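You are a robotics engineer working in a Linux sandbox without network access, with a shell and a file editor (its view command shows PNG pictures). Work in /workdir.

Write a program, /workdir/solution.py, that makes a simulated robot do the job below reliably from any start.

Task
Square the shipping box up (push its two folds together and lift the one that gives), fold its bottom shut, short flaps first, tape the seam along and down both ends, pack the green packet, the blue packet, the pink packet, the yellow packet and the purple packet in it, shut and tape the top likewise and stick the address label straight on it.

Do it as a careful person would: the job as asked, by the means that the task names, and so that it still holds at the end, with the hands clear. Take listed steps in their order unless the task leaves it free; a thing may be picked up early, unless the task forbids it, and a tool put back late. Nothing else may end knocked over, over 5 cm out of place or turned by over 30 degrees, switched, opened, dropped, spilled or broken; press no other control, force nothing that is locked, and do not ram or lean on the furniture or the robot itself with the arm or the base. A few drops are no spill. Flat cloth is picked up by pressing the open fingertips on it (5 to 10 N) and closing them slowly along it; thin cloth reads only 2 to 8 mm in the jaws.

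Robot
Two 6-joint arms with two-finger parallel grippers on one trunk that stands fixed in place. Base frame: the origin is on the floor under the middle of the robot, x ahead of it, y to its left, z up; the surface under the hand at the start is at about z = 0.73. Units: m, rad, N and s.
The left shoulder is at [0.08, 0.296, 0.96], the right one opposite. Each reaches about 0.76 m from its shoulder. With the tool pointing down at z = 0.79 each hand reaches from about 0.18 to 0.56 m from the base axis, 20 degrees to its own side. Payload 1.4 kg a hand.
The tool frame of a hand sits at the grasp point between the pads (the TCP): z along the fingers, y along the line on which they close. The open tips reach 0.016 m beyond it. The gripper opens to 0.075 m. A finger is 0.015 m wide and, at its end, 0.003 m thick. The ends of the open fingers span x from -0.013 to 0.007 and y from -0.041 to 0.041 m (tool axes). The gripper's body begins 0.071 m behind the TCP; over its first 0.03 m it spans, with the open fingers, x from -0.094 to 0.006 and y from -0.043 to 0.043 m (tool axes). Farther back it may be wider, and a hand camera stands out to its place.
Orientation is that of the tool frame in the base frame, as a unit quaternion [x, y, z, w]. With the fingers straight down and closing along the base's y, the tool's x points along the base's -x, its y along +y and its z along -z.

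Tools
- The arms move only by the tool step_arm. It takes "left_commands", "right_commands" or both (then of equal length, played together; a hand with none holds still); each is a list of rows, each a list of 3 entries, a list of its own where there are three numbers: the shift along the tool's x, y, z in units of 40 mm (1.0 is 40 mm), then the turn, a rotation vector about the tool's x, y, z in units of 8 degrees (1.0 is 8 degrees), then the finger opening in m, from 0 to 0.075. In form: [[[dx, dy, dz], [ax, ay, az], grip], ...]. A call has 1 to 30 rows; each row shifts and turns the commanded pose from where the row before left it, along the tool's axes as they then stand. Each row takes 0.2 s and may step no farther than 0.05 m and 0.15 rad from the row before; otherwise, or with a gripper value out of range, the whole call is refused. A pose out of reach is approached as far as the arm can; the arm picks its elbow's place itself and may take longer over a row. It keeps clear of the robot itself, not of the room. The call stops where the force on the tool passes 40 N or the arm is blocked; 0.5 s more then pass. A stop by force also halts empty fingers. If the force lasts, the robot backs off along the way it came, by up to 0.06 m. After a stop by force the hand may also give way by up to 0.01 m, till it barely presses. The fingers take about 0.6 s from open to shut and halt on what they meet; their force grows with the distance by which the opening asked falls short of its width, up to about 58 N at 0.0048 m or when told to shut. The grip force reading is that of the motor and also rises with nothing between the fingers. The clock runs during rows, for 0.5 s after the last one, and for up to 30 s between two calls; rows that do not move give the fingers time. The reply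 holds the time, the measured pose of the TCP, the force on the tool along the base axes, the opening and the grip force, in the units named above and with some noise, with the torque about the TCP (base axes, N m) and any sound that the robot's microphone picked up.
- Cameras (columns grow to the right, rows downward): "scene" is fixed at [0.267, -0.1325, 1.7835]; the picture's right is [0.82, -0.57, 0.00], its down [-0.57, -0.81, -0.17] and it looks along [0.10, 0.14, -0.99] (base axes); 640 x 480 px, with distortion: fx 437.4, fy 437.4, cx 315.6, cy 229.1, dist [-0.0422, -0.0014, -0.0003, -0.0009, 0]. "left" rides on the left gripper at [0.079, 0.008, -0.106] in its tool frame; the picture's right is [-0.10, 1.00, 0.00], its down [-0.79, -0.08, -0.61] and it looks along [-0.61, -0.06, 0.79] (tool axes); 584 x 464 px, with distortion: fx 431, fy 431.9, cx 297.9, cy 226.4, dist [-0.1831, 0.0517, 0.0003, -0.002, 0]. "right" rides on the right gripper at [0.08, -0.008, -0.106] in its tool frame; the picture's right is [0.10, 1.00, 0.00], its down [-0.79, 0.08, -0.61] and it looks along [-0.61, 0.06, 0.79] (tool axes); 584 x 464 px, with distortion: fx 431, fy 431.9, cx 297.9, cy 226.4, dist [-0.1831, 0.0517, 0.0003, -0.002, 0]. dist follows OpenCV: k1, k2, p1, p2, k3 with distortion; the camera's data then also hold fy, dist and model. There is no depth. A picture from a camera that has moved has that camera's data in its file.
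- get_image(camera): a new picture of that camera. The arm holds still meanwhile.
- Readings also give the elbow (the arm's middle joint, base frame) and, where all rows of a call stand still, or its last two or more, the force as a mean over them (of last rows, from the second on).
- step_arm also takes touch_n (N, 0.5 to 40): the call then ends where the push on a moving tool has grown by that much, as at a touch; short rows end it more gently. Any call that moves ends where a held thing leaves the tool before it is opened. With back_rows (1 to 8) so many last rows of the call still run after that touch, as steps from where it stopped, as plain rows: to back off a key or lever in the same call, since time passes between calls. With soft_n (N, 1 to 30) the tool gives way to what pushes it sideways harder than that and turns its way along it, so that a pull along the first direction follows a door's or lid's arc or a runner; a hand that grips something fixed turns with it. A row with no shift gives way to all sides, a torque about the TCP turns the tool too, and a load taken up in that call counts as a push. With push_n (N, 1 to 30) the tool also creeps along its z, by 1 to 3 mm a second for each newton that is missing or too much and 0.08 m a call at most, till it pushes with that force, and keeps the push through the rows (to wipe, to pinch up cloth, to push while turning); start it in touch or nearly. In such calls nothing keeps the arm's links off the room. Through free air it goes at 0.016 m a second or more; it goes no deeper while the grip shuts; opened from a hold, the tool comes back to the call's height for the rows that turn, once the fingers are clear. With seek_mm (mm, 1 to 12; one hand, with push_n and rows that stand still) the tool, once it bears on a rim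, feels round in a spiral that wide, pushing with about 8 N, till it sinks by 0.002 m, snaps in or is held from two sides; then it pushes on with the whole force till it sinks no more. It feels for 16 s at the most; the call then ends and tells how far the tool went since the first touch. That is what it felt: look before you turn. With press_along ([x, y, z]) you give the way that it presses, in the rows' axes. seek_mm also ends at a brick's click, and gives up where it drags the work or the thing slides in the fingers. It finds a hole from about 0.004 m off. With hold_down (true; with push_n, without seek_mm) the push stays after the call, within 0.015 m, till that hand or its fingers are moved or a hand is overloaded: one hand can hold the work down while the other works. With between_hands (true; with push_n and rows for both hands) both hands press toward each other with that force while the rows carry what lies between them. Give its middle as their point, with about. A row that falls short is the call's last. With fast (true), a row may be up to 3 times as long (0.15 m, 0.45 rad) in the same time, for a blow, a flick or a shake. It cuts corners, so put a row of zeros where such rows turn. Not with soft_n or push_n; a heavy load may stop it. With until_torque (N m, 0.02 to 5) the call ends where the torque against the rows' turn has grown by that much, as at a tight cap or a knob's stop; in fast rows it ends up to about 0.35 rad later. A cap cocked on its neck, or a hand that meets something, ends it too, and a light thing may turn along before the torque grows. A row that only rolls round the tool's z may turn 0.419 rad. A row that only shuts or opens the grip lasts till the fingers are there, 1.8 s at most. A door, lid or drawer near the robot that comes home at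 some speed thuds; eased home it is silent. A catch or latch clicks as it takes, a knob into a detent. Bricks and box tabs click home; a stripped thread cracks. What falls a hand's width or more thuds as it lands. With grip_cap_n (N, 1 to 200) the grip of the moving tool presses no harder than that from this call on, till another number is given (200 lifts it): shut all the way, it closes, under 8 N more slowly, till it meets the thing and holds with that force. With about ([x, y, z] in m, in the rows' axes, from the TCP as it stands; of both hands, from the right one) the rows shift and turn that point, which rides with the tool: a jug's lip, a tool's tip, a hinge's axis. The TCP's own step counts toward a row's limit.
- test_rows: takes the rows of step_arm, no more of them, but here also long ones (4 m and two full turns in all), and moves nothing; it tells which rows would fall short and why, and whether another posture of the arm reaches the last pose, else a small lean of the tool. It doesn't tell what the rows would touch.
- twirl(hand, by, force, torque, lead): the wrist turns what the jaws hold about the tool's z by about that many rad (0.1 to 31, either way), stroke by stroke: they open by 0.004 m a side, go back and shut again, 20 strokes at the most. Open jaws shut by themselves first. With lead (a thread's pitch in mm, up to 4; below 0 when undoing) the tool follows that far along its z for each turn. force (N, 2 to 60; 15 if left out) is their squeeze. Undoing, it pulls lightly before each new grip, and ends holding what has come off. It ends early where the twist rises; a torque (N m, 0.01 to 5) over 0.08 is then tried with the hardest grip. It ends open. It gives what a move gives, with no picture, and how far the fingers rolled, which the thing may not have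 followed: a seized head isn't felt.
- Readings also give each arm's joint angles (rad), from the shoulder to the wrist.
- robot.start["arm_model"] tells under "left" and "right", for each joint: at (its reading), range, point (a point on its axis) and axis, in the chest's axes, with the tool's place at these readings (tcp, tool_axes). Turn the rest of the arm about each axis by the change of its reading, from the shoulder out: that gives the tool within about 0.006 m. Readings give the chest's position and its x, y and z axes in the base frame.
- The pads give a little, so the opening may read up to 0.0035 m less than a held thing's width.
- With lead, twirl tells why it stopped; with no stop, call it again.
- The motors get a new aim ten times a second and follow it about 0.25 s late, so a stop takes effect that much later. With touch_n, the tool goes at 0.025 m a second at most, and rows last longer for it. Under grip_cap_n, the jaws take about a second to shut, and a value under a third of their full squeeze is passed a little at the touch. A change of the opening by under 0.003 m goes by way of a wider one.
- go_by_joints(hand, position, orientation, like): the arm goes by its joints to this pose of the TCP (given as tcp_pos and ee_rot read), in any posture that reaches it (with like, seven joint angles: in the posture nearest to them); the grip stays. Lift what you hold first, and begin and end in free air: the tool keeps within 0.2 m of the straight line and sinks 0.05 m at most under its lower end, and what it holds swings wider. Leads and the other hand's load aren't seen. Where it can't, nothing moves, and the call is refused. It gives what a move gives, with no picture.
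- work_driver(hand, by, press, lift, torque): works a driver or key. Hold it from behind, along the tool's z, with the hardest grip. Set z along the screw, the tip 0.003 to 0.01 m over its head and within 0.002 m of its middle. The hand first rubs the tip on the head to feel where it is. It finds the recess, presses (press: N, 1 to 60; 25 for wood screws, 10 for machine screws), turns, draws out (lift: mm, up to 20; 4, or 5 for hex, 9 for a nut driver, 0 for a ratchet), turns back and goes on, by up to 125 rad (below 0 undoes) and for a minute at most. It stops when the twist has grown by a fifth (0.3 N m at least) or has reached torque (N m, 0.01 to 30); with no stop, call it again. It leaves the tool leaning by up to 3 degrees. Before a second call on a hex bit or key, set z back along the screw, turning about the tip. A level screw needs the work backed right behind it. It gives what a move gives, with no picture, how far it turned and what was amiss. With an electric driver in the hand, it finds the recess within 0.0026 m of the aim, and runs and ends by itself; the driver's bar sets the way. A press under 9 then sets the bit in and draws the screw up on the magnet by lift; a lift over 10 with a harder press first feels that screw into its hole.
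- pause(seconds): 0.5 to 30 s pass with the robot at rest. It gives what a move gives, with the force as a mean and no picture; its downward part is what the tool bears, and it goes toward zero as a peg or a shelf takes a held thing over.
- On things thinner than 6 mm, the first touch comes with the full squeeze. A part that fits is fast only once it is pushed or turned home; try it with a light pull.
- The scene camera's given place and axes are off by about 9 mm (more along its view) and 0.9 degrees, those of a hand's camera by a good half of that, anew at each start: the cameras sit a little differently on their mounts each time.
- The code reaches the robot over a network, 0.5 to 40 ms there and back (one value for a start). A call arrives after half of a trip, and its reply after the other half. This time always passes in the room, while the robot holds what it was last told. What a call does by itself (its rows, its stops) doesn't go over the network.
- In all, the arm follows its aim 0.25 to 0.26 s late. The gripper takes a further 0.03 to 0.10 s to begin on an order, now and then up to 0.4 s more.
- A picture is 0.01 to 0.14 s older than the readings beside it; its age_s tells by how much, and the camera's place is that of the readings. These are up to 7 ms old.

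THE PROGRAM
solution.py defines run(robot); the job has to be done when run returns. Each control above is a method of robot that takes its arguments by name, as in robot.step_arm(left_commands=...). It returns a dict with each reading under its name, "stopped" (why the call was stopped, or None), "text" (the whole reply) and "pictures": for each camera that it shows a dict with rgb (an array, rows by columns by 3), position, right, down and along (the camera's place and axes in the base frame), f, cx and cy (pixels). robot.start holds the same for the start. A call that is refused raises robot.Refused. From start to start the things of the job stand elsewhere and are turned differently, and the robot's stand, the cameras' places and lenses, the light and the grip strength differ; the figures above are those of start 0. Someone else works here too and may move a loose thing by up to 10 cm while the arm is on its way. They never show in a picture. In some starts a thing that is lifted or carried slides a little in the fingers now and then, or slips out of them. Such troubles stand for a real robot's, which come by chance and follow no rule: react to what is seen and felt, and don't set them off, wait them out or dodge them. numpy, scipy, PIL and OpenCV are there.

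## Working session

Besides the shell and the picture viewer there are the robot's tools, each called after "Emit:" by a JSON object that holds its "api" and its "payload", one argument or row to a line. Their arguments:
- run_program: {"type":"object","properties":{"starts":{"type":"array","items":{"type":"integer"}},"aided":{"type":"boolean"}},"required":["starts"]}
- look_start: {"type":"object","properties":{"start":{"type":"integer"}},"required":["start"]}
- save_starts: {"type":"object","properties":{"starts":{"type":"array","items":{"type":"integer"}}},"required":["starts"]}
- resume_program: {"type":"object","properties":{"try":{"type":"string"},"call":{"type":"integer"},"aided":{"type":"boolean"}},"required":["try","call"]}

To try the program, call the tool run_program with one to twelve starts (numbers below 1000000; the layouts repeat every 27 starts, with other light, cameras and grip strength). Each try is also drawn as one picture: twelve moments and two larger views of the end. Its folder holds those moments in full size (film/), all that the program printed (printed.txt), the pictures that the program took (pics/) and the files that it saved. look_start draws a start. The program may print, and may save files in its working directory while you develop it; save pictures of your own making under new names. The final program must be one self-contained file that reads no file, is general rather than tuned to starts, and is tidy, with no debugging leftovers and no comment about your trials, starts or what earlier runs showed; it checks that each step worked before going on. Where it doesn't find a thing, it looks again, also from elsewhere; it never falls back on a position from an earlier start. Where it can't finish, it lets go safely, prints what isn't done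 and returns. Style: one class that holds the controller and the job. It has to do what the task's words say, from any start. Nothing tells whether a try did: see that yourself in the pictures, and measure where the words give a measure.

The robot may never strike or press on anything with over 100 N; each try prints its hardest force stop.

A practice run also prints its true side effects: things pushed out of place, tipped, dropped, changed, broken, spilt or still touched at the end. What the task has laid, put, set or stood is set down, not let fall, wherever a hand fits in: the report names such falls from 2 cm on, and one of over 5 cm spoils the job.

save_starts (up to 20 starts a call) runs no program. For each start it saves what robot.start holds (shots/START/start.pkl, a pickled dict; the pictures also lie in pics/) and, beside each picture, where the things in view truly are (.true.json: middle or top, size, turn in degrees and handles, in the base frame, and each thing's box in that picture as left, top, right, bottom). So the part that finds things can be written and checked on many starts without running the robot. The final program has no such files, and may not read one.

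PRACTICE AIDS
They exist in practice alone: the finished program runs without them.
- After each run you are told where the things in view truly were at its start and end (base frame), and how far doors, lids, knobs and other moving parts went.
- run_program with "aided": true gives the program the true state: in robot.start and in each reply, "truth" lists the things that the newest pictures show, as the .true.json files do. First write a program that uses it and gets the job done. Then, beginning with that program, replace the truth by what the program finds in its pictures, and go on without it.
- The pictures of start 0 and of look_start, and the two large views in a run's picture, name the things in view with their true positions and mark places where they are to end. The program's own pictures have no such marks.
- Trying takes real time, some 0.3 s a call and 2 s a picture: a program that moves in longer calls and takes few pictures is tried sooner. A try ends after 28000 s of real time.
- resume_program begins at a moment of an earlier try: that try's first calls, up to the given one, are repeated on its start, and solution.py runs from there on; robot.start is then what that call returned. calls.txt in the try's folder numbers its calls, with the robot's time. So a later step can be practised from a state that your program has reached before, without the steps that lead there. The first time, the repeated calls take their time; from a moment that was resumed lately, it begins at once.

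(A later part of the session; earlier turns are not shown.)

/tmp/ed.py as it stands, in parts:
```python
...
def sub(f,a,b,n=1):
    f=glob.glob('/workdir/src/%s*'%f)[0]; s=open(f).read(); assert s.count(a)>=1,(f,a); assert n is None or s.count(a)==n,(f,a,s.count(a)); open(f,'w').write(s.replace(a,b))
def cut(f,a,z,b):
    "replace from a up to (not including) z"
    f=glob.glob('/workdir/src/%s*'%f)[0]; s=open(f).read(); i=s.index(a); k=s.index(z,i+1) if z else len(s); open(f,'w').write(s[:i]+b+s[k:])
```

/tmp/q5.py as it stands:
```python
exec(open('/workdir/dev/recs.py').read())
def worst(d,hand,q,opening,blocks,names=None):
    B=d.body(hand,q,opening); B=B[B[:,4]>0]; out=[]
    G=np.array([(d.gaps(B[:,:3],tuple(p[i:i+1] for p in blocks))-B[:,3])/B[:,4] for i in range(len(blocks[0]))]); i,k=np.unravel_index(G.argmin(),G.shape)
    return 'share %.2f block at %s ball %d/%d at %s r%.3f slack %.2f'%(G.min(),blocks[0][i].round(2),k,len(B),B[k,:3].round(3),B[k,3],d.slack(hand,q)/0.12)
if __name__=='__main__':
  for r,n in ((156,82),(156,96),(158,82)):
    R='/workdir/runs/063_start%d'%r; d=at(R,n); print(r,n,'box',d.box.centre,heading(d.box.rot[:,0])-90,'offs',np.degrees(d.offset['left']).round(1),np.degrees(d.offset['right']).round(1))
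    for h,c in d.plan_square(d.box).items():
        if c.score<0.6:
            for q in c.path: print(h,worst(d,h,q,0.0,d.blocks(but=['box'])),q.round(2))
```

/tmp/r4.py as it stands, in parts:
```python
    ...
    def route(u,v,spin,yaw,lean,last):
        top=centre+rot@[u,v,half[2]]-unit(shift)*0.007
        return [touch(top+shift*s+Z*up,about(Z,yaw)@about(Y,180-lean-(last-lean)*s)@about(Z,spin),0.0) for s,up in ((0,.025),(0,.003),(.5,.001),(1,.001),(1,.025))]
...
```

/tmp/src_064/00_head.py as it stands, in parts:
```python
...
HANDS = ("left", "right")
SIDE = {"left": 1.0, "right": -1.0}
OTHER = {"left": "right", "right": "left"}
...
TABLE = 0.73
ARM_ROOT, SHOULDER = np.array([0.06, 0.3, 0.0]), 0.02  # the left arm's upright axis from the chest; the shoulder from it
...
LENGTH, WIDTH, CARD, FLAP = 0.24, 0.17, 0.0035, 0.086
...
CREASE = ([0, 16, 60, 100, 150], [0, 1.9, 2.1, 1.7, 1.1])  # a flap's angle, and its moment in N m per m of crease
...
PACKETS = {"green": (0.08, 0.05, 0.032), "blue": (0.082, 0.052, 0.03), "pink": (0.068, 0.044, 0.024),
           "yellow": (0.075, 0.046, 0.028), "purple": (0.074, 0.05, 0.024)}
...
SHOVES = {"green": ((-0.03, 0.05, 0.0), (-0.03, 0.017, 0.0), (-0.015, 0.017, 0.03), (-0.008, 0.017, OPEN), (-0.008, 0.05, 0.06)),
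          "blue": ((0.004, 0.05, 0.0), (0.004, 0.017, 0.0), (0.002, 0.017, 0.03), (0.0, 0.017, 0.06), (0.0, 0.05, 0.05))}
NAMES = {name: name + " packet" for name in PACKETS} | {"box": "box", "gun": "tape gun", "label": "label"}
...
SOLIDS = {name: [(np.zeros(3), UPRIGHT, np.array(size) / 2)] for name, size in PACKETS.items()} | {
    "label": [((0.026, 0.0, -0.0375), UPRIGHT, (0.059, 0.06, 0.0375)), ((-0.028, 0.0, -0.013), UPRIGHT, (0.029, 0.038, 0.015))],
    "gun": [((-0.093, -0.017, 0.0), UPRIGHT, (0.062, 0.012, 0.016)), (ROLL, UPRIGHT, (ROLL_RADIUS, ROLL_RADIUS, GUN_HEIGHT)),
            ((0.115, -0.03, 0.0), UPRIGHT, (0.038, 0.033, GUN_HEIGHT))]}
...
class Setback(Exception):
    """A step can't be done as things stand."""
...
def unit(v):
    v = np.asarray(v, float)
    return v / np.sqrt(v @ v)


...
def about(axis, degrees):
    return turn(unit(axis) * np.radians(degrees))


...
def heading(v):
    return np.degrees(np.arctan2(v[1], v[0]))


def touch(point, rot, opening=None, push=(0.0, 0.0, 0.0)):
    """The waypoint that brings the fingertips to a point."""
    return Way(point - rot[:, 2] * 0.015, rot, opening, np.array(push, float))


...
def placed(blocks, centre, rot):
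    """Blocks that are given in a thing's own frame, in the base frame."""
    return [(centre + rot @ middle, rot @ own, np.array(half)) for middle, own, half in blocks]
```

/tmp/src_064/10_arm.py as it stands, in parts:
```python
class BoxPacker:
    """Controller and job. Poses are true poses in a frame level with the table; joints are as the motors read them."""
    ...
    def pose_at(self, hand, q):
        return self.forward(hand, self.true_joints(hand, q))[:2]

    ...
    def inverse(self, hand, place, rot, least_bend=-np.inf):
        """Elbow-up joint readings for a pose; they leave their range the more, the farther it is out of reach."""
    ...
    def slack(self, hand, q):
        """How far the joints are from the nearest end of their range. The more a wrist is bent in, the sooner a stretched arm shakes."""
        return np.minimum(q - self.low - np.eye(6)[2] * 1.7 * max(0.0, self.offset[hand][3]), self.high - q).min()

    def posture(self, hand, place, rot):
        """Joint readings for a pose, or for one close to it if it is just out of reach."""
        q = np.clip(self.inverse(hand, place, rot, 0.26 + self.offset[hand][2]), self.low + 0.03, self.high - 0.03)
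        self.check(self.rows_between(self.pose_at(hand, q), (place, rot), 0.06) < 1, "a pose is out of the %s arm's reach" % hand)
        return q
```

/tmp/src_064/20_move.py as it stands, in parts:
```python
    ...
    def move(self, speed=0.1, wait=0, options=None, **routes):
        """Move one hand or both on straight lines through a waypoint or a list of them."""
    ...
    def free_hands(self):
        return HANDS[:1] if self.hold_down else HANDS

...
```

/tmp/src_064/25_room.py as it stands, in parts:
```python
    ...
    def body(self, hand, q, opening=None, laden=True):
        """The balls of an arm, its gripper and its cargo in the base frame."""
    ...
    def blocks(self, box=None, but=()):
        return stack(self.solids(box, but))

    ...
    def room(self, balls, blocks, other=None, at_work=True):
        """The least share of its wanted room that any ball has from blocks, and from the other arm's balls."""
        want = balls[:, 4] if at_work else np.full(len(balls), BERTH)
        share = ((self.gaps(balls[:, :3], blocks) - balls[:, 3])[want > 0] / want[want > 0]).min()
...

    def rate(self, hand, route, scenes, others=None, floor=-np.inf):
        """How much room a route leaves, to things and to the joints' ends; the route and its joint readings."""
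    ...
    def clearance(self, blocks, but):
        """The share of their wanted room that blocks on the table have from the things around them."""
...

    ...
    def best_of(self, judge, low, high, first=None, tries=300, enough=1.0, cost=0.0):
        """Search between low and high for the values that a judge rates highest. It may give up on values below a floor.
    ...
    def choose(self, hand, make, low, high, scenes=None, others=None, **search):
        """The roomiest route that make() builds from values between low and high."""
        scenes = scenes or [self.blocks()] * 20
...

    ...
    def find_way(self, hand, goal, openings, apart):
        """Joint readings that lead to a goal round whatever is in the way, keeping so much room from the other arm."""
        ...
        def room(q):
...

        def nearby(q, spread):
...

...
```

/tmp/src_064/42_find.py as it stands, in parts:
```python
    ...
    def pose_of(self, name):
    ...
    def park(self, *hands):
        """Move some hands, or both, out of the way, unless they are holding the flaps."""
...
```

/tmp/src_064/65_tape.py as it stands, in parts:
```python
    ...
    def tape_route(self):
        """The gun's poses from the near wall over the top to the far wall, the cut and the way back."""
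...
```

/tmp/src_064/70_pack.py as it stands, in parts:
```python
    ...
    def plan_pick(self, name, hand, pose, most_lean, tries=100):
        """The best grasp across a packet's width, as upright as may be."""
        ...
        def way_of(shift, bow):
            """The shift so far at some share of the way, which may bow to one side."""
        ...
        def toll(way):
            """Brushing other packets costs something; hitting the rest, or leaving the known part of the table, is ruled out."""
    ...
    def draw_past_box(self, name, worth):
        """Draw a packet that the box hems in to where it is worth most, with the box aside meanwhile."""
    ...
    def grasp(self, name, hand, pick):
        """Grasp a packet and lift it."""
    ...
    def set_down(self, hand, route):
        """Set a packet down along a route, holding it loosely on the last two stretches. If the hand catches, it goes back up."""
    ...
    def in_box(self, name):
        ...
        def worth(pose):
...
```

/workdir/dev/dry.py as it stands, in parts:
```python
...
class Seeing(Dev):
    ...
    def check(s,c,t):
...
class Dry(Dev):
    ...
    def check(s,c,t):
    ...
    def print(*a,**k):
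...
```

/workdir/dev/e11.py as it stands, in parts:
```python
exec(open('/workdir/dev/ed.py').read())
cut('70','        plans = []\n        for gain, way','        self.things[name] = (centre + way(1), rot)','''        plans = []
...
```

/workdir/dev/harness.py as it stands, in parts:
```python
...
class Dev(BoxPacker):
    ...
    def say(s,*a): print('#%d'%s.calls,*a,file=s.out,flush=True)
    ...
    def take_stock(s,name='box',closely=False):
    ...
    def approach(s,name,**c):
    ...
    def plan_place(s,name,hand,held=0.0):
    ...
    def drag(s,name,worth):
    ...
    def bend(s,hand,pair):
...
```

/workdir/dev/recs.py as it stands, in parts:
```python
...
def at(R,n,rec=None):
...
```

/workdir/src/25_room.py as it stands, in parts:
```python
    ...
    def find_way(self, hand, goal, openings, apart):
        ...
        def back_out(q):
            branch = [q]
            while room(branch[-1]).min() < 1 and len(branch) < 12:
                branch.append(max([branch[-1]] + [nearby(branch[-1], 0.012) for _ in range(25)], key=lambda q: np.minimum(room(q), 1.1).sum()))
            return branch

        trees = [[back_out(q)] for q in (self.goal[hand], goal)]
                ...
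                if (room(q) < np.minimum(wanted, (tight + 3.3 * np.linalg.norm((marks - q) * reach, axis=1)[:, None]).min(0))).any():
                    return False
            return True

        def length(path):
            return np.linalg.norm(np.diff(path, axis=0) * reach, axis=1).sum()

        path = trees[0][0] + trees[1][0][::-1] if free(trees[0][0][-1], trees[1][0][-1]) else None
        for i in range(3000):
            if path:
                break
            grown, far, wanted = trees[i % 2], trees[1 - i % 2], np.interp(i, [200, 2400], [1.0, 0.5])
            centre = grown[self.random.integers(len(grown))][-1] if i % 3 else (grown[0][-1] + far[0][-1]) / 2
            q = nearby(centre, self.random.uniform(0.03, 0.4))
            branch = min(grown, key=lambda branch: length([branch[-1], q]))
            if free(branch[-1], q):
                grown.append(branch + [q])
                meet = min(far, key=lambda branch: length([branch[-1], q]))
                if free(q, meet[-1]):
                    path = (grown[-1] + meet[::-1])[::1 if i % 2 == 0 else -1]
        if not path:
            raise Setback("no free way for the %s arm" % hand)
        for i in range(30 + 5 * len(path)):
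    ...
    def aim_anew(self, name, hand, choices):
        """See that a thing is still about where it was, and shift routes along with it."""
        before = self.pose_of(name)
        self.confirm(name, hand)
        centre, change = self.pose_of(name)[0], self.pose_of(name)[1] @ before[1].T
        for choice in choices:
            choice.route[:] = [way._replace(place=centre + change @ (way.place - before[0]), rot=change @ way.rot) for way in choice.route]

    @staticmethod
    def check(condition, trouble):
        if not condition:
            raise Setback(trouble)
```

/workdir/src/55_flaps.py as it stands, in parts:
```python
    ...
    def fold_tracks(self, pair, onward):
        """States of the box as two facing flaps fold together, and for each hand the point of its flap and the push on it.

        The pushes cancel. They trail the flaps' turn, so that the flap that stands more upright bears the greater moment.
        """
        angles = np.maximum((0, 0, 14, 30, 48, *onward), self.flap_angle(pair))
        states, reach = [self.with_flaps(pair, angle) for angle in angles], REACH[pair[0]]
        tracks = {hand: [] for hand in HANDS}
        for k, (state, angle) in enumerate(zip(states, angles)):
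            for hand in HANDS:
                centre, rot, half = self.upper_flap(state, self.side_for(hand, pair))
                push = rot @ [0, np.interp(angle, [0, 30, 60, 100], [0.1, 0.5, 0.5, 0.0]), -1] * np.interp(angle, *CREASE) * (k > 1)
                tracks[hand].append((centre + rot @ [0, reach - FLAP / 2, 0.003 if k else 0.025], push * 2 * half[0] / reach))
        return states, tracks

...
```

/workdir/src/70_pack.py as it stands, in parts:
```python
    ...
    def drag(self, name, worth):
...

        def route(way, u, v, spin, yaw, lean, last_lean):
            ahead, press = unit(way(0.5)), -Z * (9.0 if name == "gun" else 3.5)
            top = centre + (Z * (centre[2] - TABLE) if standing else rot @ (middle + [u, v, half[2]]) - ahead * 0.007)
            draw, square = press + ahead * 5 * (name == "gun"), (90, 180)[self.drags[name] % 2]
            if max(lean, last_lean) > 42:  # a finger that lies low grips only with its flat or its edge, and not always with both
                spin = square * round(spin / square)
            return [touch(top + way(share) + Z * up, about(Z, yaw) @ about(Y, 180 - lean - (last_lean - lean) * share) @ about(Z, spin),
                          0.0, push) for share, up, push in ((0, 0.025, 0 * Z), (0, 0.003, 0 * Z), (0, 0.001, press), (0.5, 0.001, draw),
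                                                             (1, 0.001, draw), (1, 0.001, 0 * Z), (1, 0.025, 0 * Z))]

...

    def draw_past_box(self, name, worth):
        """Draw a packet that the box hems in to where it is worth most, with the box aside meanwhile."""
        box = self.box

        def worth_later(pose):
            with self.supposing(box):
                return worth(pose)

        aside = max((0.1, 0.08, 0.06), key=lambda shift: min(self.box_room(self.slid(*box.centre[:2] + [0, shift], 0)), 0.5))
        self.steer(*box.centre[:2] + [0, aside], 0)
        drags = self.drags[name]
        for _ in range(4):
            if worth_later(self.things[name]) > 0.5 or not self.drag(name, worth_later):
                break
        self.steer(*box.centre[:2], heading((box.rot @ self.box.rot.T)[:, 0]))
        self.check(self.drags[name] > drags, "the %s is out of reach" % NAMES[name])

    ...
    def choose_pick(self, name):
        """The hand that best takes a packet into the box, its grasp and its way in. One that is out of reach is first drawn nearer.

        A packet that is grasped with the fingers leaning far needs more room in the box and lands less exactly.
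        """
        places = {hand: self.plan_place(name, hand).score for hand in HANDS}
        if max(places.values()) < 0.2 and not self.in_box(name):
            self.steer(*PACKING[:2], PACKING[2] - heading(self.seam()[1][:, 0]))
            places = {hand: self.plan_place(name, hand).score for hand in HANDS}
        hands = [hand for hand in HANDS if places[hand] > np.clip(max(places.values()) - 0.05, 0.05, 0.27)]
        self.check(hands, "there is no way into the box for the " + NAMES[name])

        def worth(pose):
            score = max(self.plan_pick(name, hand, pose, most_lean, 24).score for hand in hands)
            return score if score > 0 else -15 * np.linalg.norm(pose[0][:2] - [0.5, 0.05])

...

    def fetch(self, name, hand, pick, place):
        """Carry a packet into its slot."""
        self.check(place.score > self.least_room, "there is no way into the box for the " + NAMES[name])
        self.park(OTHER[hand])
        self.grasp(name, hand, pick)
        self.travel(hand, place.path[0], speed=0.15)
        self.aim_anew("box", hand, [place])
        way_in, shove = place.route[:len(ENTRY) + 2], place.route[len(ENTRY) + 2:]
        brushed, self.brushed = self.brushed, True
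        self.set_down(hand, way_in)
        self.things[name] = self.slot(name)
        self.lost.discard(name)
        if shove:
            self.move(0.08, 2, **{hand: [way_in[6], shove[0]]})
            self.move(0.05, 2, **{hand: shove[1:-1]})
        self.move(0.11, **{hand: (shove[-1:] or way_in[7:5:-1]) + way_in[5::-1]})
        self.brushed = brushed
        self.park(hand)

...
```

```bash
cd /workdir && cat dev/ed.py && cat > /tmp/ed1.py <<'E'
exec(open('/workdir/dev/ed.py').read())
sub('25','''        for i in range(3000):
            if path:
                break
            grown, far, wanted = trees[i % 2], trees[1 - i % 2], np.interp(i, [200, 2400], [1.0, 0.5])
            centre = grown[self.random.integers(len(grown))][-1] if i % 3 else (grown[0][-1] + far[0][-1]) / 2
            q = nearby(centre, self.random.uniform(0.03, 0.4))
''','''        for i in range(5000):
            if path:
                break
            grown, far = trees[i % 2], trees[1 - i % 2]
            wanted = np.array([np.interp(i, [200, 1800, 4000], [1.0, 0.5, least]) for least in np.clip(tight.min(0), 0.25, 0.5)])
            centre = grown[self.random.integers(len(grown))][-1] if i % 3 else (grown[0][-1] + far[0][-1]) / 2
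            q = nearby(centre, 0.4 * 0.04 ** self.random.uniform())
''')
sub('25','''        centre, change = self.pose_of(name)[0], self.pose_of(name)[1] @ before[1].T
        for choice in choices:
            choice.route[:] = [way._replace(place=centre + change @ (way.place - before[0]), rot=change @ way.rot) for way in choice.route]
''','''        for choice in choices:
            choice.route[:] = self.carried(choice.route, before, self.pose_of(name))

    @staticmethod
    def carried(route, before, after):
        """A route that has moved along with a thing from one pose to another."""
        change = after[1] @ before[1].T
        return [way._replace(place=after[0] + change @ (way.place - before[0]), rot=change @ way.rot) for way in route]
''')
sub('55','''                push = rot @ [0, np.interp(angle, [0, 30, 60, 100], [0.1, 0.5, 0.5, 0.0]), -1] * np.interp(angle, *CREASE) * (k > 1)
                tracks[hand].append((centre + rot @ [0, reach - FLAP / 2, 0.003 if k else 0.025], push * 2 * half[0] / reach))
''','''                push = rot @ [0, np.interp(angle, [0, 30, 60, 100], [0.1, 0.5, 0.5, 0.0]), -1] * moment * 2 * half[0] / reach
                tracks[hand].append((centre + rot @ [0, reach - FLAP / 2, 0.003 if k else 0.025], push))
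''')
sub('55','''        for k, (state, angle) in enumerate(zip(states, angles)):
            for hand in HANDS:
''','''        for k, (state, angle) in enumerate(zip(states, angles)):
            moment = np.interp(angle, *CREASE) * (k > 1) * (1.0 if k > 4 else np.clip((angle - angles[0]) / 10, 0.2, 1))
            for hand in HANDS:
''')
E
python3 /tmp/ed1.py; cat > /tmp/r5.py <<'E'
exec(open('/tmp/q5.py').read().split("if __name__")[0])
import time
def test(d,hand,q,op,label):
    other=d.body(OTHER[hand],d.goal[OTHER[hand]])
    for seed in range(3):
        d.random=np.random.default_rng(seed); t=time.time()
        try:
            p=[d.goal[hand]]+d.find_way(hand,q,op,1.8)
            rooms=np.array([d.room(d.body(hand,a+(b-a)*s,max(op)),d.blocks(),other,False) for a,b in zip(p,p[1:]) for s in np.linspace(0,1,15)])
            print(label,seed,len(p),'len %.1f'%np.linalg.norm(np.diff(p,axis=0),axis=1).sum(),'least',(rooms.min(0)*[16,32]).round(0),'goal',(rooms[-1]*[16,32]).round(0),'%.1fs'%(time.time()-t))
        except Setback as e: print(label,seed,e,'%.1fs'%(time.time()-t))
d=at('/workdir/runs/064_start156',451); test(d,'left',d.posture('left',*d.tape_route()[0][:2]),{0.022},'156 gun')
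d=at('/workdir/runs/064_start186',423); p=d.plan_pick('purple','right',d.things['purple'],8); print(p.score,p.values); test(d,'right',p.path[0],{d.grip['right'],p.route[0].opening},'186 pick')
E
python3 /tmp/r5.py; grep -n "CREASE =" src/00_head.py; grep -n "drags" src/*.py dev/harness.py | cut -c1-170
```

```text
import glob
def sub(f,a,b,n=1):
    f=glob.glob('/workdir/src/%s*'%f)[0]; s=open(f).read(); assert s.count(a)>=1,(f,a); assert n is None or s.count(a)==n,(f,a,s.count(a)); open(f,'w').write(s.replace(a,b))
def cut(f,a,z,b):
    "replace from a up to (not including) z"
    f=glob.glob('/workdir/src/%s*'%f)[0]; s=open(f).read(); i=s.index(a); k=s.index(z,i+1) if z else len(s); open(f,'w').write(s[:i]+b+s[k:])
156 gun 0 4 len 4.1 least [12. 28.] goal [16. 33.] 17.7s
156 gun 1 4 len 4.3 least [16. 28.] goal [16. 33.] 13.5s
156 gun 2 4 len 4.1 least [16. 29.] goal [16. 33.] 9.0s
0.22644750887745607 [-1.087  4.22   4.394]
186 pick 0 no free way for the right arm 64.6s
186 pick 1 no free way for the right arm 49.6s
186 pick 2 no free way for the right arm 53.2s
56:CREASE = ([0, 16, 60, 100, 150], [0, 1.9, 2.1, 1.7, 1.1])  # a flap's angle, and its moment in N m per m of crease
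src/10_arm.py:32:        self.drags = Counter()  # how often a hand has tried to draw each thing nearer
src/70_pack.py:89:            draw, square = press + ahead * 5 * (name == "gun"), (90, 180)[self.drags[name] % 2]
src/70_pack.py:117:        self.drags[name] += 1
src/70_pack.py:133:        drags = self.drags[name]
src/70_pack.py:138:        self.check(self.drags[name] > drags, "the %s is out of reach" % NAMES[name])
src/70_pack.py:206:            most_lean, final = min(limit, 36) if name in SHOVES and not self.drags[name] else limit, count > 5 or self.in_box(name)
dev/harness.py:48:        s.resumed=s.done; s.done=0; s.see(robot.start); s.__dict__.setdefault('rim',-0.22); s.__dict__.setdefault('brushed',False); s.__dict__.setdefaul
```

```bash
cd /workdir && grep -n "def pose_at" -A4 src/10_arm.py; grep -n "def inverse" -A26 src/10_arm.py; cat > /tmp/r6.py <<'E'
exec(open('/tmp/q5.py').read().split("if __name__")[0])
d=at('/workdir/runs/064_start186',423); p=d.plan_pick('purple','right',d.things['purple'],8); print(p.score,p.values,p.path[0].round(2),d.goal['right'].round(2),d.grip, d.goal['left'].round(2))
other=d.body('left',d.goal['left'])
for up in (0,0.03,0.06,0.1,0.15,0.2):
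    q=d.inverse('right',p.route[0].place+Z*up,p.route[0].rot); print(up,d.room(d.body('right',q,p.route[0].opening),d.blocks(),other,False).round(2),worst(d,'right',q,p.route[0].opening,d.blocks()),q.round(2))
q=d.goal['right']; print('start',d.room(d.body('right',q,0.072),d.blocks(),other,False).round(2),worst(d,'right',q,0.072,d.blocks()))
E
python3 /tmp/r6.py
```

```text
80:    def pose_at(self, hand, q):
81-        return self.forward(hand, self.true_joints(hand, q))[:2]
82-
83-    def joints(self, hand):
84-        return np.array(self.state[hand + "_joint angles"])[JOINTS]
94:    def inverse(self, hand, place, rot, least_bend=-np.inf):
95-        """Elbow-up joint readings for a pose; they leave their range the more, the farther it is out of reach."""
96-        side, (chest, origin) = SIDE[hand], self.base
97-        wrist = (place - rot @ WRIST_TO_TCP - origin) @ chest - ARM_ROOT * [1, side, 1]
98-        yaw = np.arctan2(wrist[..., 1], wrist[..., 0])
99-        tool = spun(2, -yaw) @ chest.T @ rot
100-        pitch = np.arctan2(-tool[..., 2, 2], tool[..., 0, 2]) + np.pi / 2
101-        out = np.hypot(wrist[..., 0], wrist[..., 1]) - SHOULDER - LINKS[2, 2] * np.sin(pitch)
102-        up = wrist[..., 2] - LINKS[2, 2] * np.cos(pitch)
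103-        upper, fore = np.linalg.norm(LINKS[:2], axis=1)
104-        stretch = (out ** 2 + up ** 2 - upper ** 2 - fore ** 2) / (2 * upper * fore)
105-        bend = np.maximum(np.arccos(np.clip(stretch, -1, 1)) - np.maximum(stretch - 1, 0), least_bend)
106-        shoulder = np.arctan2(out, up) - np.arctan2(fore * np.sin(bend), upper + fore * np.cos(bend))
107-        elbow = bend - np.arctan2(LINKS[1, 0], LINKS[1, 2])
108-        q = np.stack([-side * yaw, shoulder, elbow, pitch - shoulder - elbow, np.arccos(np.clip(-side * tool[..., 1, 2], -1, 1)),
109-                      -side * np.arctan2(tool[..., 1, 0], tool[..., 1, 1])], -1)
110-        return q - self.offset[hand] - self.sag(hand, q)
111-
112-    def slack(self, hand, q):
113-        """How far the joints are from the nearest end of their range. The more a wrist is bent in, the sooner a stretched arm shakes."""
114-        return np.minimum(q - self.low - np.eye(6)[2] * 1.7 * max(0.0, self.offset[hand][3]), self.high - q).min()
115-
116-    def posture(self, hand, place, rot):
117-        """Joint readings for a pose, or for one close to it if it is just out of reach."""
118-        q = np.clip(self.inverse(hand, place, rot, 0.26 + self.offset[hand][2]), self.low + 0.03, self.high - 0.03)
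119-        self.check(self.rows_between(self.pose_at(hand, q), (place, rot), 0.06) < 1, "a pose is out of the %s arm's reach" % hand)
120-        return q
0.22644750887745607 [-1.087  4.22   4.394] [ 0.63  0.65  1.7   0.82  1.55 -0.35] [-0.45 -0.5   1.9   1.1   1.57  0.  ] {'left': 0.0, 'right': 0.0} [-0.45 -0.5   1.9   1.1   1.57  0.  ]
0 [ 0.29 11.86] share 0.30 block at [0.31 0.   0.87] ball 111/174 at [ 0.381 -0.018  0.895] r0.000 slack 5.98 [ 0.63  0.65  1.7   0.82  1.55 -0.35]
0.03 [ 0.27 11.8 ] share 0.40 block at [0.31 0.   0.87] ball 60/174 at [ 0.374 -0.016  0.891] r0.000 slack 5.17 [ 0.63  0.59  1.65  0.92  1.55 -0.35]
0.06 [ 0.36 11.77] share 0.61 block at [0.31 0.   0.87] ball 117/174 at [ 0.378 -0.016  0.913] r0.000 slack 4.32 [ 0.63  0.55  1.59  1.02  1.55 -0.35]
0.1 [ 2.16 11.76] share 2.29 block at [ 0.06 -0.3   0.94] ball 154/174 at [ 0.124 -0.252  1.073] r0.040 slack 3.13 [ 0.62  0.51  1.49  1.16  1.55 -0.35]
0.15 [ 2.33 11.37] share 2.33 block at [ 0.06 -0.3   0.94] ball 154/174 at [ 0.122 -0.253  1.074] r0.040 slack 1.56 [ 0.62  0.49  1.33  1.35  1.55 -0.35]
0.2 [ 2.29 11.16] share 2.29 block at [ 0.06 -0.3   0.94] ball 154/174 at [ 0.125 -0.252  1.073] r0.040 slack -0.20 [ 0.62  0.51  1.09  1.56  1.55 -0.35]
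start [ 2.03 11.77] share 2.03 block at [ 0.06 -0.3   0.94] ball 154/174 at [ 0.016 -0.279  1.072] r0.040 slack 3.63
```

```bash
cd /workdir && cat > /tmp/ed2.py <<'E'
exec(open('/workdir/dev/ed.py').read())
sub('25','''            branch = [q]
            while room(branch[-1]).min() < 1 and len(branch) < 12:
                branch.append(max([branch[-1]] + [nearby(branch[-1], 0.012) for _ in range(25)], key=lambda q: np.minimum(room(q), 1.1).sum()))
            return branch
''','''            """Steps out of a tight place: toward more room, and then straight up, if that leads into the open."""
            branch, least = [q], room(q).min() - 0.05
            while room(branch[-1]).min() < 1 and len(branch) < 12:
                steps = [branch[-1]] + [nearby(branch[-1], 0.012) for _ in range(25)]
                branch.append(max(steps, key=lambda q: np.minimum(room(q), 1.1).sum()))
            (place, rot), rise = self.pose_at(hand, branch[-1]), branch[-1:]
            while least < room(rise[-1]).min() < 1 and len(rise) < 12:
                rise.append(self.inverse(hand, place + Z * 0.015 * len(rise), rot))
            smooth = self.slack(hand, np.array(rise)) > 0.05 and np.abs(np.diff(rise, axis=0)).max(initial=0) < 0.3
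            return branch + rise[1:] * bool(smooth and room(rise[-1]).min() >= 1)
''')
cut('70','''        def route(way, u, v, spin, yaw, lean, last_lean):''','''    def draw_past_box''','''        def route(square, way, u, v, spin, yaw, lean, last_lean):
            ahead, press = unit(way(0.5)), -Z * (9.0 if name == "gun" else 3.5)
            top = centre + (Z * (centre[2] - TABLE) if standing else rot @ (middle + [u, v, half[2]]) - ahead * 0.007)
            draw = press + ahead * 5 * (name == "gun")
            if max(lean, last_lean) > 42:  # a finger that lies low grips only with its flat or its edge, and not always with both
                spin = square * round(spin / square)
            steps = ((0, 0.025, 0 * Z), (0, 0.003, 0 * Z), (0, 0.001, press), (0.5, 0.001, draw), (1, 0.001, draw), (1, 0.001, 0 * Z),
                     (1, 0.025, 0 * Z))
            return [touch(top + way(share) + Z * up, about(Z, yaw) @ about(Y, 180 - lean - (last_lean - lean) * share) @ about(Z, spin),
                          0.0, push) for share, up, push in steps]

        shifts = [rot[:, 2] * length for length in (0.055, -0.055)] if standing else [
            about(Z, yaw) @ X * length for length in (0.04, 0.08, 0.12, 0.17, 0.22) for yaw in range(0, 360, 20)]
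        bows = (0, 0.07, -0.07) if name in PACKETS and not standing else (0,)
        ways = [min((way_of(shift, bow) for bow in bows if abs(bow) < 0.5 * np.linalg.norm(shift)), key=toll) for shift in shifts]
        rated = [(min(worth((centre + way(1), rot)), 1.0), way) for way in ways if toll(way) < np.inf]
        plans, least = [], -np.inf if standing else min(worth((centre, rot)) + 0.2, 0)
        best = sorted(((value - toll(way), way) for value, way in rated if value > least), key=lambda pair: -pair[0])[:12]
        for square in ((90, 30), (180, 90, 30))[self.misses[name] % 2]:
            for (gain, way), hand in product(best, self.free_hands()):
                ahead, (u, v, _) = heading(centre - ARM_ROOT * [1, SIDE[hand], 1]), np.multiply(half, [0.45, 0.2, 0])
                plan = self.choose(hand, partial(route, square, way), [-u, -v, -180, ahead - 60, 0, 0], [u, v, 180, ahead + 60, 65, 65],
                                   tries=500, first=[0, 0, 0, ahead, 20, 20], cost=np.array([4, 8, 0, 0, 0.003, 0.003]))
                if plan.score > -0.25:  # with its costs set aside, such a plan still has room
                    merit = min(plan.score, 0.6) + 0.3 * gain - 0.02 * max(plan.values[4] - 38, 0)
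                    plans.append((merit, hand, plan._replace(score=plan.score + 0.25), way))
                if plan.score > 0.6 and hand == self.free_hands()[-1]:
                    break
            if plans:
                break
        else:
            return False
        _, hand, plan, way = max(plans, key=lambda plan: plan[0])
        self.approach(name, **{hand: plan})
        self.things[name] = (centre + way(1), rot)
        self.drags[name] += 1
        self.move(0.025, **{hand: plan.route[1:3]})
        self.move(0.06, **{hand: plan.route[3:]})
        self.take_stock(name)
        self.misses[name] += np.linalg.norm(self.things[name][0] - centre) < 0.012
        return True

    def relay(self, name, worth):
        """Take a packet with whichever hand can, and lay it where its pose is worth enough. Returns whether there was such a place."""
        (centre, rot), scenes = self.things[name], [self.blocks(but=[name])] * 2
        picks = {hand: self.plan_pick(name, hand, (centre, rot), 52) for hand in HANDS}

        def pose(x, y, turned):
            return np.array([x, y, centre[2]]), about(Z, turned) @ rot

        def judge(hand, floor, *values):
            score, route, path = self.rate(hand, self.carried(picks[hand].route, (centre, rot), pose(*values)), scenes, None, floor)
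            score = min(score, self.clearance(placed(SOLIDS[name], *pose(*values)), [name]))
            return (min(score, worth(pose(*values))) if score > floor else score), route, path

        for hand in sorted((hand for hand in HANDS if picks[hand].score > 0.45), key=lambda hand: -picks[hand].score):
            plan = self.best_of(partial(judge, hand), [self.edge + 0.06, self.rim, -120], [0.62, 0.45, 120], [*centre[:2], 0], 400, 0.85)
            if plan.score > 0.6:
                self.park(OTHER[hand])
                self.grasp(name, hand, picks[hand])
                self.set_down(hand, plan.route + plan.route[-1:] * 2)
                self.things[name] = pose(*plan.values)
                self.move(0.08, **{hand: plan.route[0]})
                self.take_stock(name)
                return True
        return False

''')
sub('70','''                if plan.score > 0.6 and hand == self.free_hands()[-1]:
''','''                if hand == self.free_hands()[-1] and any(plan.score > 0.85 for _, _, plan, _ in plans):
''')
cut('70','''        def worth(pose):
            score = max(self.plan_pick''','''    def fetch''','''        def worth(pose, lean=None):
            score = max(self.plan_pick(name, hand, pose, lean or most_lean, 24).score for hand in hands)
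            return score if score > 0 else -15 * np.linalg.norm(pose[0][:2] - [0.5, 0.05])

        limit, relays = 52, 0
        for count in range(8):
            if self.things[name][1][2, 2] < 0.5:
                tipped = self.drag(name, lambda pose: -np.linalg.norm(pose[0][:2] - [0.4, 0]))
                self.check(tipped, "the %s is out of reach" % NAMES[name])
                continue
            most_lean = min(limit, 36) if name in SHOVES and not self.drags[name] else limit
            final = count > 5 or self.in_box(name)
            picks = {hand: self.plan_pick(name, hand, self.things[name], most_lean) for hand in hands}
            hand = max(hands, key=lambda hand: (picks[hand].score > 0.5, picks[hand].score + places[hand]))
            if picks[hand].score < 0.5 and not final:
                if relays < 2 and self.relay(name, partial(worth, lean=8)):
                    relays += 1
                    continue
                if self.drag(name, worth):
                    continue
                if picks[hand].score < 0.15:
                    self.draw_past_box(name, worth)
                    continue
            place = self.plan_place(name, hand, picks[hand].values[0])
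            if place.score > min(0.25, places[hand] - 0.12) or final:
                return hand, picks[hand], place
            limit = max(picks[hand].values[0] - 18, 0)
        raise Setback("the %s doesn't lie flat" % NAMES[name])

''')
sub('70','''One that is out of reach is first drawn nearer.

        A packet that is grasped with the fingers leaning far needs more room in the box and lands less exactly.''','''

        A packet that is grasped with the fingers leaning far needs more room in the box and lands less exactly, so one that
        lies awkwardly is first laid elsewhere or drawn nearer.''')
sub('70','''its grasp and its way in. 

''','''its grasp and its way in.

''')
sub('10','''        self.drags = Counter()  # how often a hand has tried to draw each thing nearer
''','''        self.drags, self.misses = Counter(), Counter()  # how often a hand has tried to draw each thing nearer, and how often in vain
''')
E
python3 /tmp/ed2.py; sed -n 1,22p src/00_head.py; python3 /tmp/r5.py; sed -n 40,56p dev/harness.py | cut -c1-400; grep -n "def drag\|def grasp\|def set_down\|def fetch" -A7 dev/harness.py | cut -c1-250; cat dev/dry.py | cut -c1-220
```

```text
"""Square up, tape, pack, close and label a shipping box with two soft six-joint arms."""
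import re
from collections import Counter, namedtuple
from contextlib import contextmanager, suppress
from functools import lru_cache, partial

import cv2
import numpy as np
from scipy.spatial.distance import cdist
from scipy.spatial.transform import Rotation

HANDS = ("left", "right")
SIDE = {"left": 1.0, "right": -1.0}
OTHER = {"left": "right", "right": "left"}
JOINTS = [0, 1, 3, 4, 5, 6]
X, Y, Z = np.eye(3)
CORNERS = np.array([(u, v, w) for u in (-1, 1) for v in (-1, 1) for w in (-1, 1)], float)
OPEN = 0.075
TABLE = 0.73
ARM_ROOT, SHOULDER = np.array([0.06, 0.3, 0.0]), 0.02  # the left arm's upright axis from the chest; the shoulder from it
LINKS = np.array([[0.0, 0.0, 0.264], [-0.06, 0.0, 0.245], [0.0, 0.0, 0.074]])  # of an arm that points straight up
WRIST_TO_TCP = np.array([0.044, 0.0, 0.1662])
156 gun 0 4 len 4.1 least [12. 28.] goal [16. 33.] 20.3s
156 gun 1 4 len 4.3 least [16. 28.] goal [16. 33.] 17.5s
156 gun 2 4 len 4.1 least [16. 29.] goal [16. 33.] 12.0s
0.22644750887745607 [-1.087  4.22   4.394]
186 pick 0 4 len 1.8 least [  5. 374.] goal [  5. 380.] 2.7s
186 pick 1 4 len 2.0 least [  5. 375.] goal [  5. 380.] 3.0s
186 pick 2 5 len 2.2 least [  5. 374.] goal [  5. 380.] 3.1s
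class Dev(BoxPacker):
    SKIP=('trail','robot','state','records','out','T','cpu','random')
    def __init__(s,robot,saved=None):
        DEV[:]=[s]; s.records=[]; s.out=open('log.txt','w'); s.T={}; s.calls=0; s.K=None; s.tbox=None; s.done=0; s.cpu=time.process_time(); s.summary=[]
        if saved and 'calls' in saved:
            s.robot=Spy(robot,s); s.random=np.random.default_rng(0); s.state=robot.start if 'left_tcp_pos' in robot.start else saved['state']
        else: BoxPacker.__init__(s,Spy(robot,s))
        s.__dict__.update({k:unplain(v) for k,v in (saved or {}).items() if k not in s.SKIP})
        s.resumed=s.done; s.done=0; s.see(robot.start); s.__dict__.setdefault('rim',-0.22); s.__dict__.setdefault('brushed',False); s.__dict__.setdefault('least_room',0.0); s.drags=Counter(s.__dict__.get('drags') or {})
    def snapshot(s,skip=()): return {k:plain(v) for k,v in s.__dict__.items() if k not in s.SKIP+skip}
    def see(s,r):
        for t in r.get('truth') or []: s.T[t['name'].replace('shipping box ','')]=dict(t,call=s.calls)
    def say(s,*a): print('#%d'%s.calls,*a,file=s.out,flush=True)
    def heard(s,name,kw,r):
        s.calls+=1; s.see(r)
        s.records.append(dict(n=s.calls,name=name,kw=kw,reply={k:v for k,v in r.items() if k!='pictures'},snap=None if DRY else s.snapshot(('lens','cargo','way_back','summary'))))
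        if 'left_tcp_pos' in r and name!='test_rows':
165:    def drag(s,name,worth):
166-        a=s.things[name][0]; r=BoxPacker.drag(s,name,worth); s.say('DRAGGED',r,name,a[:2],s.things[name][0][:2]); return r
167-    def bend(s,hand,pair):
168-        r=BoxPacker.bend(s,hand,pair); s.say('    bend',hand,'%.0f'%r); return r
169-def run(robot):
170-    saved=pickle.loads(zlib.decompress(base64.b64decode(SAVED))) if SAVED else None
171-    if saved and 'calls' not in saved: saved=saved.get(tuple(np.round(robot.start['pictures']['scene']['position'],3)))
172-    d=Dev(robot,saved)
#!/usr/bin/env python3
"""dry.py [-v] layouts... : the whole job with an ideal fake robot and no perception; worlds from dev/worlds/N.pkl"""
import sys,os,pickle,glob,time
os.environ['OMP_NUM_THREADS']=os.environ['OPENBLAS_NUM_THREADS']='1'
import numpy as np
exec(compile(''.join(open(f).read() for f in sorted(glob.glob('/workdir/src/*.py')))+open('/workdir/dev/harness.py').read(),'sol','exec'))
DRY=True; SEE='see=1' in sys.argv
class Fake:
    class Refused(Exception): pass
    def __init__(s,start): s.start=start; s.t=0
    def reply(s):
        d=DEV[0]; r=dict(s.start,text='',stopped=None,clock=s.t,heard='rip, rip, rip'+', snap'*any(f.name=='cut_tape' for f in traceback.extract_stack()))
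        for h in HANDS: r[h+'_joint angles']=list(np.insert(d.goal[h],2,0)); r[h+'_finger_gap']=max(d.grip[h],0.02*(d.holding[h] not in(None,'label')))
        return r
    def step_arm(s,**k):
        s.t+=0.5+0.2*max(len(k.get(h+'_commands',[])) for h in HANDS); return s.reply()
    def pause(s,seconds): s.t+=seconds; return s.reply()
    def get_image(s,camera):
        d=DEV[0]; v=dict(zip(('place','rot'),d.camera_pose(camera)),name=camera); img=np.full((480,640,3) if camera=='scene' else (464,584,3),150,np.uint8)
        items=[('box',b) for b in d.panels(d.box)]+[(n,b) for n,(c,R) in d.packed.items() for b in placed(SOLIDS[n],d.box.centre+d.box.rot@c,d.box.rot@R)]
        items+=[(n,b) for n,p in d.things.items() if n not in d.holding.values() and n not in GONE for b in placed(OUTLINES[n],*(MOVED.get(n) or p))]
        faces=[]
        for n,(c,R,h) in items:
            col=np.array([240,240,240.]) if n=='label' else 130*np.exp(1.5*np.array([HUES[n][0],0,HUES[n][1]]))
            for ax in range(3):
                for sg in(1,-1):
                    P=c+(CORNERS[CORNERS[:,ax]==sg]*h)@R.T
                    if sg*R[:,ax]@(v['place']-P[0])>0: faces.append((P[:,2].max()+(n=='label')*0.002,P,col*(0.8+0.2*abs(R[2,ax]))))
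        for _,P,col in sorted(faces,key=lambda f:f[0]):
            px=d.project(v,P)
            if (px!=-99).all(): cv2.fillConvexPoly(img,cv2.convexHull((px*8).astype(np.int32)),np.clip(col,0,255).tolist(),cv2.LINE_AA,3)
        return dict(pictures={camera:dict(rgb=img)},text='')
MOVED={}; GONE=set()
class Seeing(Dev):
    def mark(s,n): Dev.mark(s,'%d_%s'%(s.layout,n))
    def check(s,c,t):
        if not c and not any(w in t for w in('missed','roller','feeder')): raise Setback(t)
    def effort(s,*a): return 7*Z
class Dry(Dev):
    def effort(s,*a): return 7*Z
    def take_stock(s,name='box',closely=False): s.maybe=[]; s.park()
    def confirm(s,*a): pass
    def look(s,*a): pass
    def sight_gun(s,t): return 0
    def follow(s,*a): return 1,False
    def locate(s,*a): return Sighting(False,0,1,None)
    def mark(s,n): Dev.mark(s,'%d_%s'%(s.layout,n))
    def check(s,c,t):
        if not c and not any(w in t for w in('missed','roller')): raise Setback(t)
def dry(i,first=1,seed=0):
    os.makedirs('/tmp/dry',exist_ok=True); os.chdir('/tmp/dry')
    start=pickle.load(open('/workdir/shots/0/start.pkl','rb')); f=Fake(start); d=(Seeing if SEE else Dry)(f); d.out=open('log%d.txt'%i,'w')
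    W=pickle.load(open(f'/workdir/dev/worlds/{i}.pkl' if first==1 else f'ck_{i}_{first:02d}.pkl','rb'))
    d.__dict__.update({k:unplain(v) for k,v in W.items() if k in d.__dict__ and k not in d.SKIP}); d.fixed=list(FIXED)+d.fixed[2:] if first==1 else d.fixed; d.layout=i; d.resumed=first; d.done=0; d.K=None; d.summary=[]; 
    d.rim=min(c[1] for c,_ in d.things.values())-0.02
    d.grey={n:np.float32([0,0,np.log(155)]) for n in d.lens}
    d.state=f.reply(); t=time.process_time()
    try: d.work()
    except KeyboardInterrupt: pass
    except Exception: print(traceback.format_exc())
    d.mark('end')
    bad=[l.strip() for l in open('log%d.txt'%i) if 'SETBACK' in l]
    print('%2d'%i,'step',d.done,'%.0fs cpu %.0f'%(f.t,time.process_time()-t),'low:',' '.join('%s=%.2f'%x for x in d.summary if x[1]<0.6),*bad,flush=True)
if __name__=='__main__':
    A=[a for a in sys.argv[1:] if '=' not in a]; O=dict(a.split('=') for a in sys.argv[1:] if '=' in a)
    STOP=int(O.get('stop',99)); TRIES=1
    import builtins; _p=builtins.print
    def print(*a,**k):
        if not(a and isinstance(a[0],str) and a[0].startswith('The box is')): _p(*a,**k)
    for i in (map(int,A) if A else range(int(O.get('half',0)),27,2 if 'half' in O else 1)): dry(i,int(O.get('first',1)),int(O.get('seed',0)))
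```

```bash
cd /workdir && cat > /tmp/ed3.py <<'E'
exec(open('/workdir/dev/ed.py').read())
sub('00','from functools import lru_cache, partial\n','from functools import lru_cache, partial\nfrom itertools import product\n')
s=open('/workdir/dev/harness.py').read()
s=s.replace("s.drags=Counter(s.__dict__.get('drags') or {})","s.drags=Counter(s.__dict__.get('drags') or {}); s.misses=Counter(s.__dict__.get('misses') or {})")
s=s.replace("    def bend(s,hand,pair):\n","    def relay(s,name,worth):\n        a=s.things[name]; t=time.process_time(); r=BoxPacker.relay(s,name,worth); s.say('RELAYED',r,name,a[0][:2],'%.0f'%heading(a[1][:,0]),s.things[name][0][:2],'%.0f'%heading(s.things[name][1][:,0]),'%.0fs'%(time.process_time()-t)); return r\n    def bend(s,hand,pair):\n")
open('/workdir/dev/harness.py','w').write(s)
E
python3 /tmp/ed3.py; ls /tmp/dry/ck_*_05.pkl | tr '\n' ' '; (timeout 400 python3 dev/dry.py 10 21 7 first=5 stop=10 > /tmp/d1.txt 2>&1 & timeout 400 python3 dev/dry.py 24 20 2 first=5 stop=10 > /tmp/d2.txt 2>&1; wait); cat /tmp/d1.txt /tmp/d2.txt | cut -c1-300; grep -E "RELAY|DRAGG" /tmp/dry/log{10,21,7,24,20,2}.txt
```

```text
/tmp/dry/ck_0_05.pkl /tmp/dry/ck_10_05.pkl /tmp/dry/ck_11_05.pkl /tmp/dry/ck_12_05.pkl /tmp/dry/ck_13_05.pkl /tmp/dry/ck_14_05.pkl /tmp/dry/ck_15_05.pkl /tmp/dry/ck_16_05.pkl /tmp/dry/ck_17_05.pkl /tmp/dry/ck_18_05.pkl /tmp/dry/ck_19_05.pkl /tmp/dry/ck_1_05.pkl /tmp/dry/ck_20_05.pkl /tmp/dry/ck_21_05.pkl /tmp/dry/ck_22_05.pkl /tmp/dry/ck_23_05.pkl /tmp/dry/ck_24_05.pkl /tmp/dry/ck_25_05.pkl /tmp/dry/ck_26_05.pkl /tmp/dry/ck_2_05.pkl /tmp/dry/ck_3_05.pkl /tmp/dry/ck_4_05.pkl /tmp/dry/ck_5_05.pkl /tmp/dry/ck_6_05.pkl /tmp/dry/ck_7_05.pkl /tmp/dry/ck_8_05.pkl /tmp/dry/ck_9_05.pkl 10 step 10 233s cpu 132 low: place=0.53 drag=0.28 place=0.11 place=0.43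 place=0.13 place=0.38
21 step 10 227s cpu 102 low: place=0.42 place=0.42
 7 step 10 221s cpu 107 low: grasp=0.55 place=0.32 place=0.28
24 step 5 0s cpu 0 low:  #117 SETBACK CRASH Traceback (most recent call last):
20 step 10 179s cpu 91 low: place=0.49 place=0.29 place=0.00 place=0.51
 2 step 10 194s cpu 104 low: place=0.41 place=0.37 place=0.28
/tmp/dry/log10.txt:#120 RELAYED True green [0.727 0.265] 171 [0.411 0.316] 137 1s
/tmp/dry/log10.txt:#148 RELAYED False pink [ 0.761 -0.199] 50 [ 0.761 -0.199] 50 0s
/tmp/dry/log10.txt:#152 DRAGGED True pink [ 0.761 -0.199] [ 0.74  -0.081]
/tmp/dry/log10.txt:#152 RELAYED False pink [ 0.74  -0.081] 50 [ 0.74  -0.081] 50 0s
/tmp/dry/log10.txt:#156 DRAGGED True pink [ 0.74  -0.081] [ 0.57  -0.081]
/tmp/dry/log10.txt:#168 RELAYED False yellow [ 0.658 -0.013] -122 [ 0.658 -0.013] -122 0s
/tmp/dry/log10.txt:#172 DRAGGED True yellow [ 0.658 -0.013] [0.583 0.014]
/tmp/dry/log10.txt:#195 RELAYED True purple [ 0.479 -0.19 ] -159 [ 0.412 -0.174] -126 1s
/tmp/dry/log21.txt:#161 RELAYED False purple [ 0.245 -0.098] 101 [ 0.245 -0.098] 101 0s
/tmp/dry/log21.txt:#165 DRAGGED True purple [ 0.245 -0.098] [ 0.259 -0.019]
/tmp/dry/log21.txt:#165 RELAYED False purple [ 0.259 -0.019] 101 [ 0.259 -0.019] 101 0s
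/tmp/dry/log21.txt:#165 DRAGGED False purple [ 0.259 -0.019] [ 0.259 -0.019]
/tmp/dry/log21.txt:#176 DRAGGED True purple [ 0.259 -0.019] [0.273 0.06 ]
/tmp/dry/log21.txt:#180 DRAGGED True purple [0.273 0.06 ] [0.493 0.06 ]
/tmp/dry/log7.txt:#136 RELAYED True blue [0.507 0.136] 25 [0.442 0.4  ] 5 2s
/tmp/dry/log7.txt:#174 RELAYED False purple [ 0.22  -0.175] -158 [ 0.22  -0.175] -158 0s
/tmp/dry/log7.txt:#178 DRAGGED True purple [ 0.22  -0.175] [ 0.26  -0.106]
/tmp/dry/log7.txt:#191 RELAYED True purple [ 0.26  -0.106] -158 [ 0.491 -0.006] 82 19s
/tmp/dry/log20.txt:#150 RELAYED False yellow [ 0.694 -0.023] -129 [ 0.694 -0.023] -129 0s
/tmp/dry/log20.txt:#154 DRAGGED True yellow [ 0.694 -0.023] [ 0.524 -0.023]
/tmp/dry/log2.txt:#138 RELAYED False pink [ 0.641 -0.158] -95 [ 0.641 -0.158] -95 0s
/tmp/dry/log2.txt:#142 DRAGGED True pink [ 0.641 -0.158] [ 0.556 -0.011]
/tmp/dry/log2.txt:#154 RELAYED False yellow [ 0.664 -0.052] 37 [ 0.664 -0.052] 37 0s
/tmp/dry/log2.txt:#158 DRAGGED True yellow [ 0.664 -0.052] [0.579 0.095]
```

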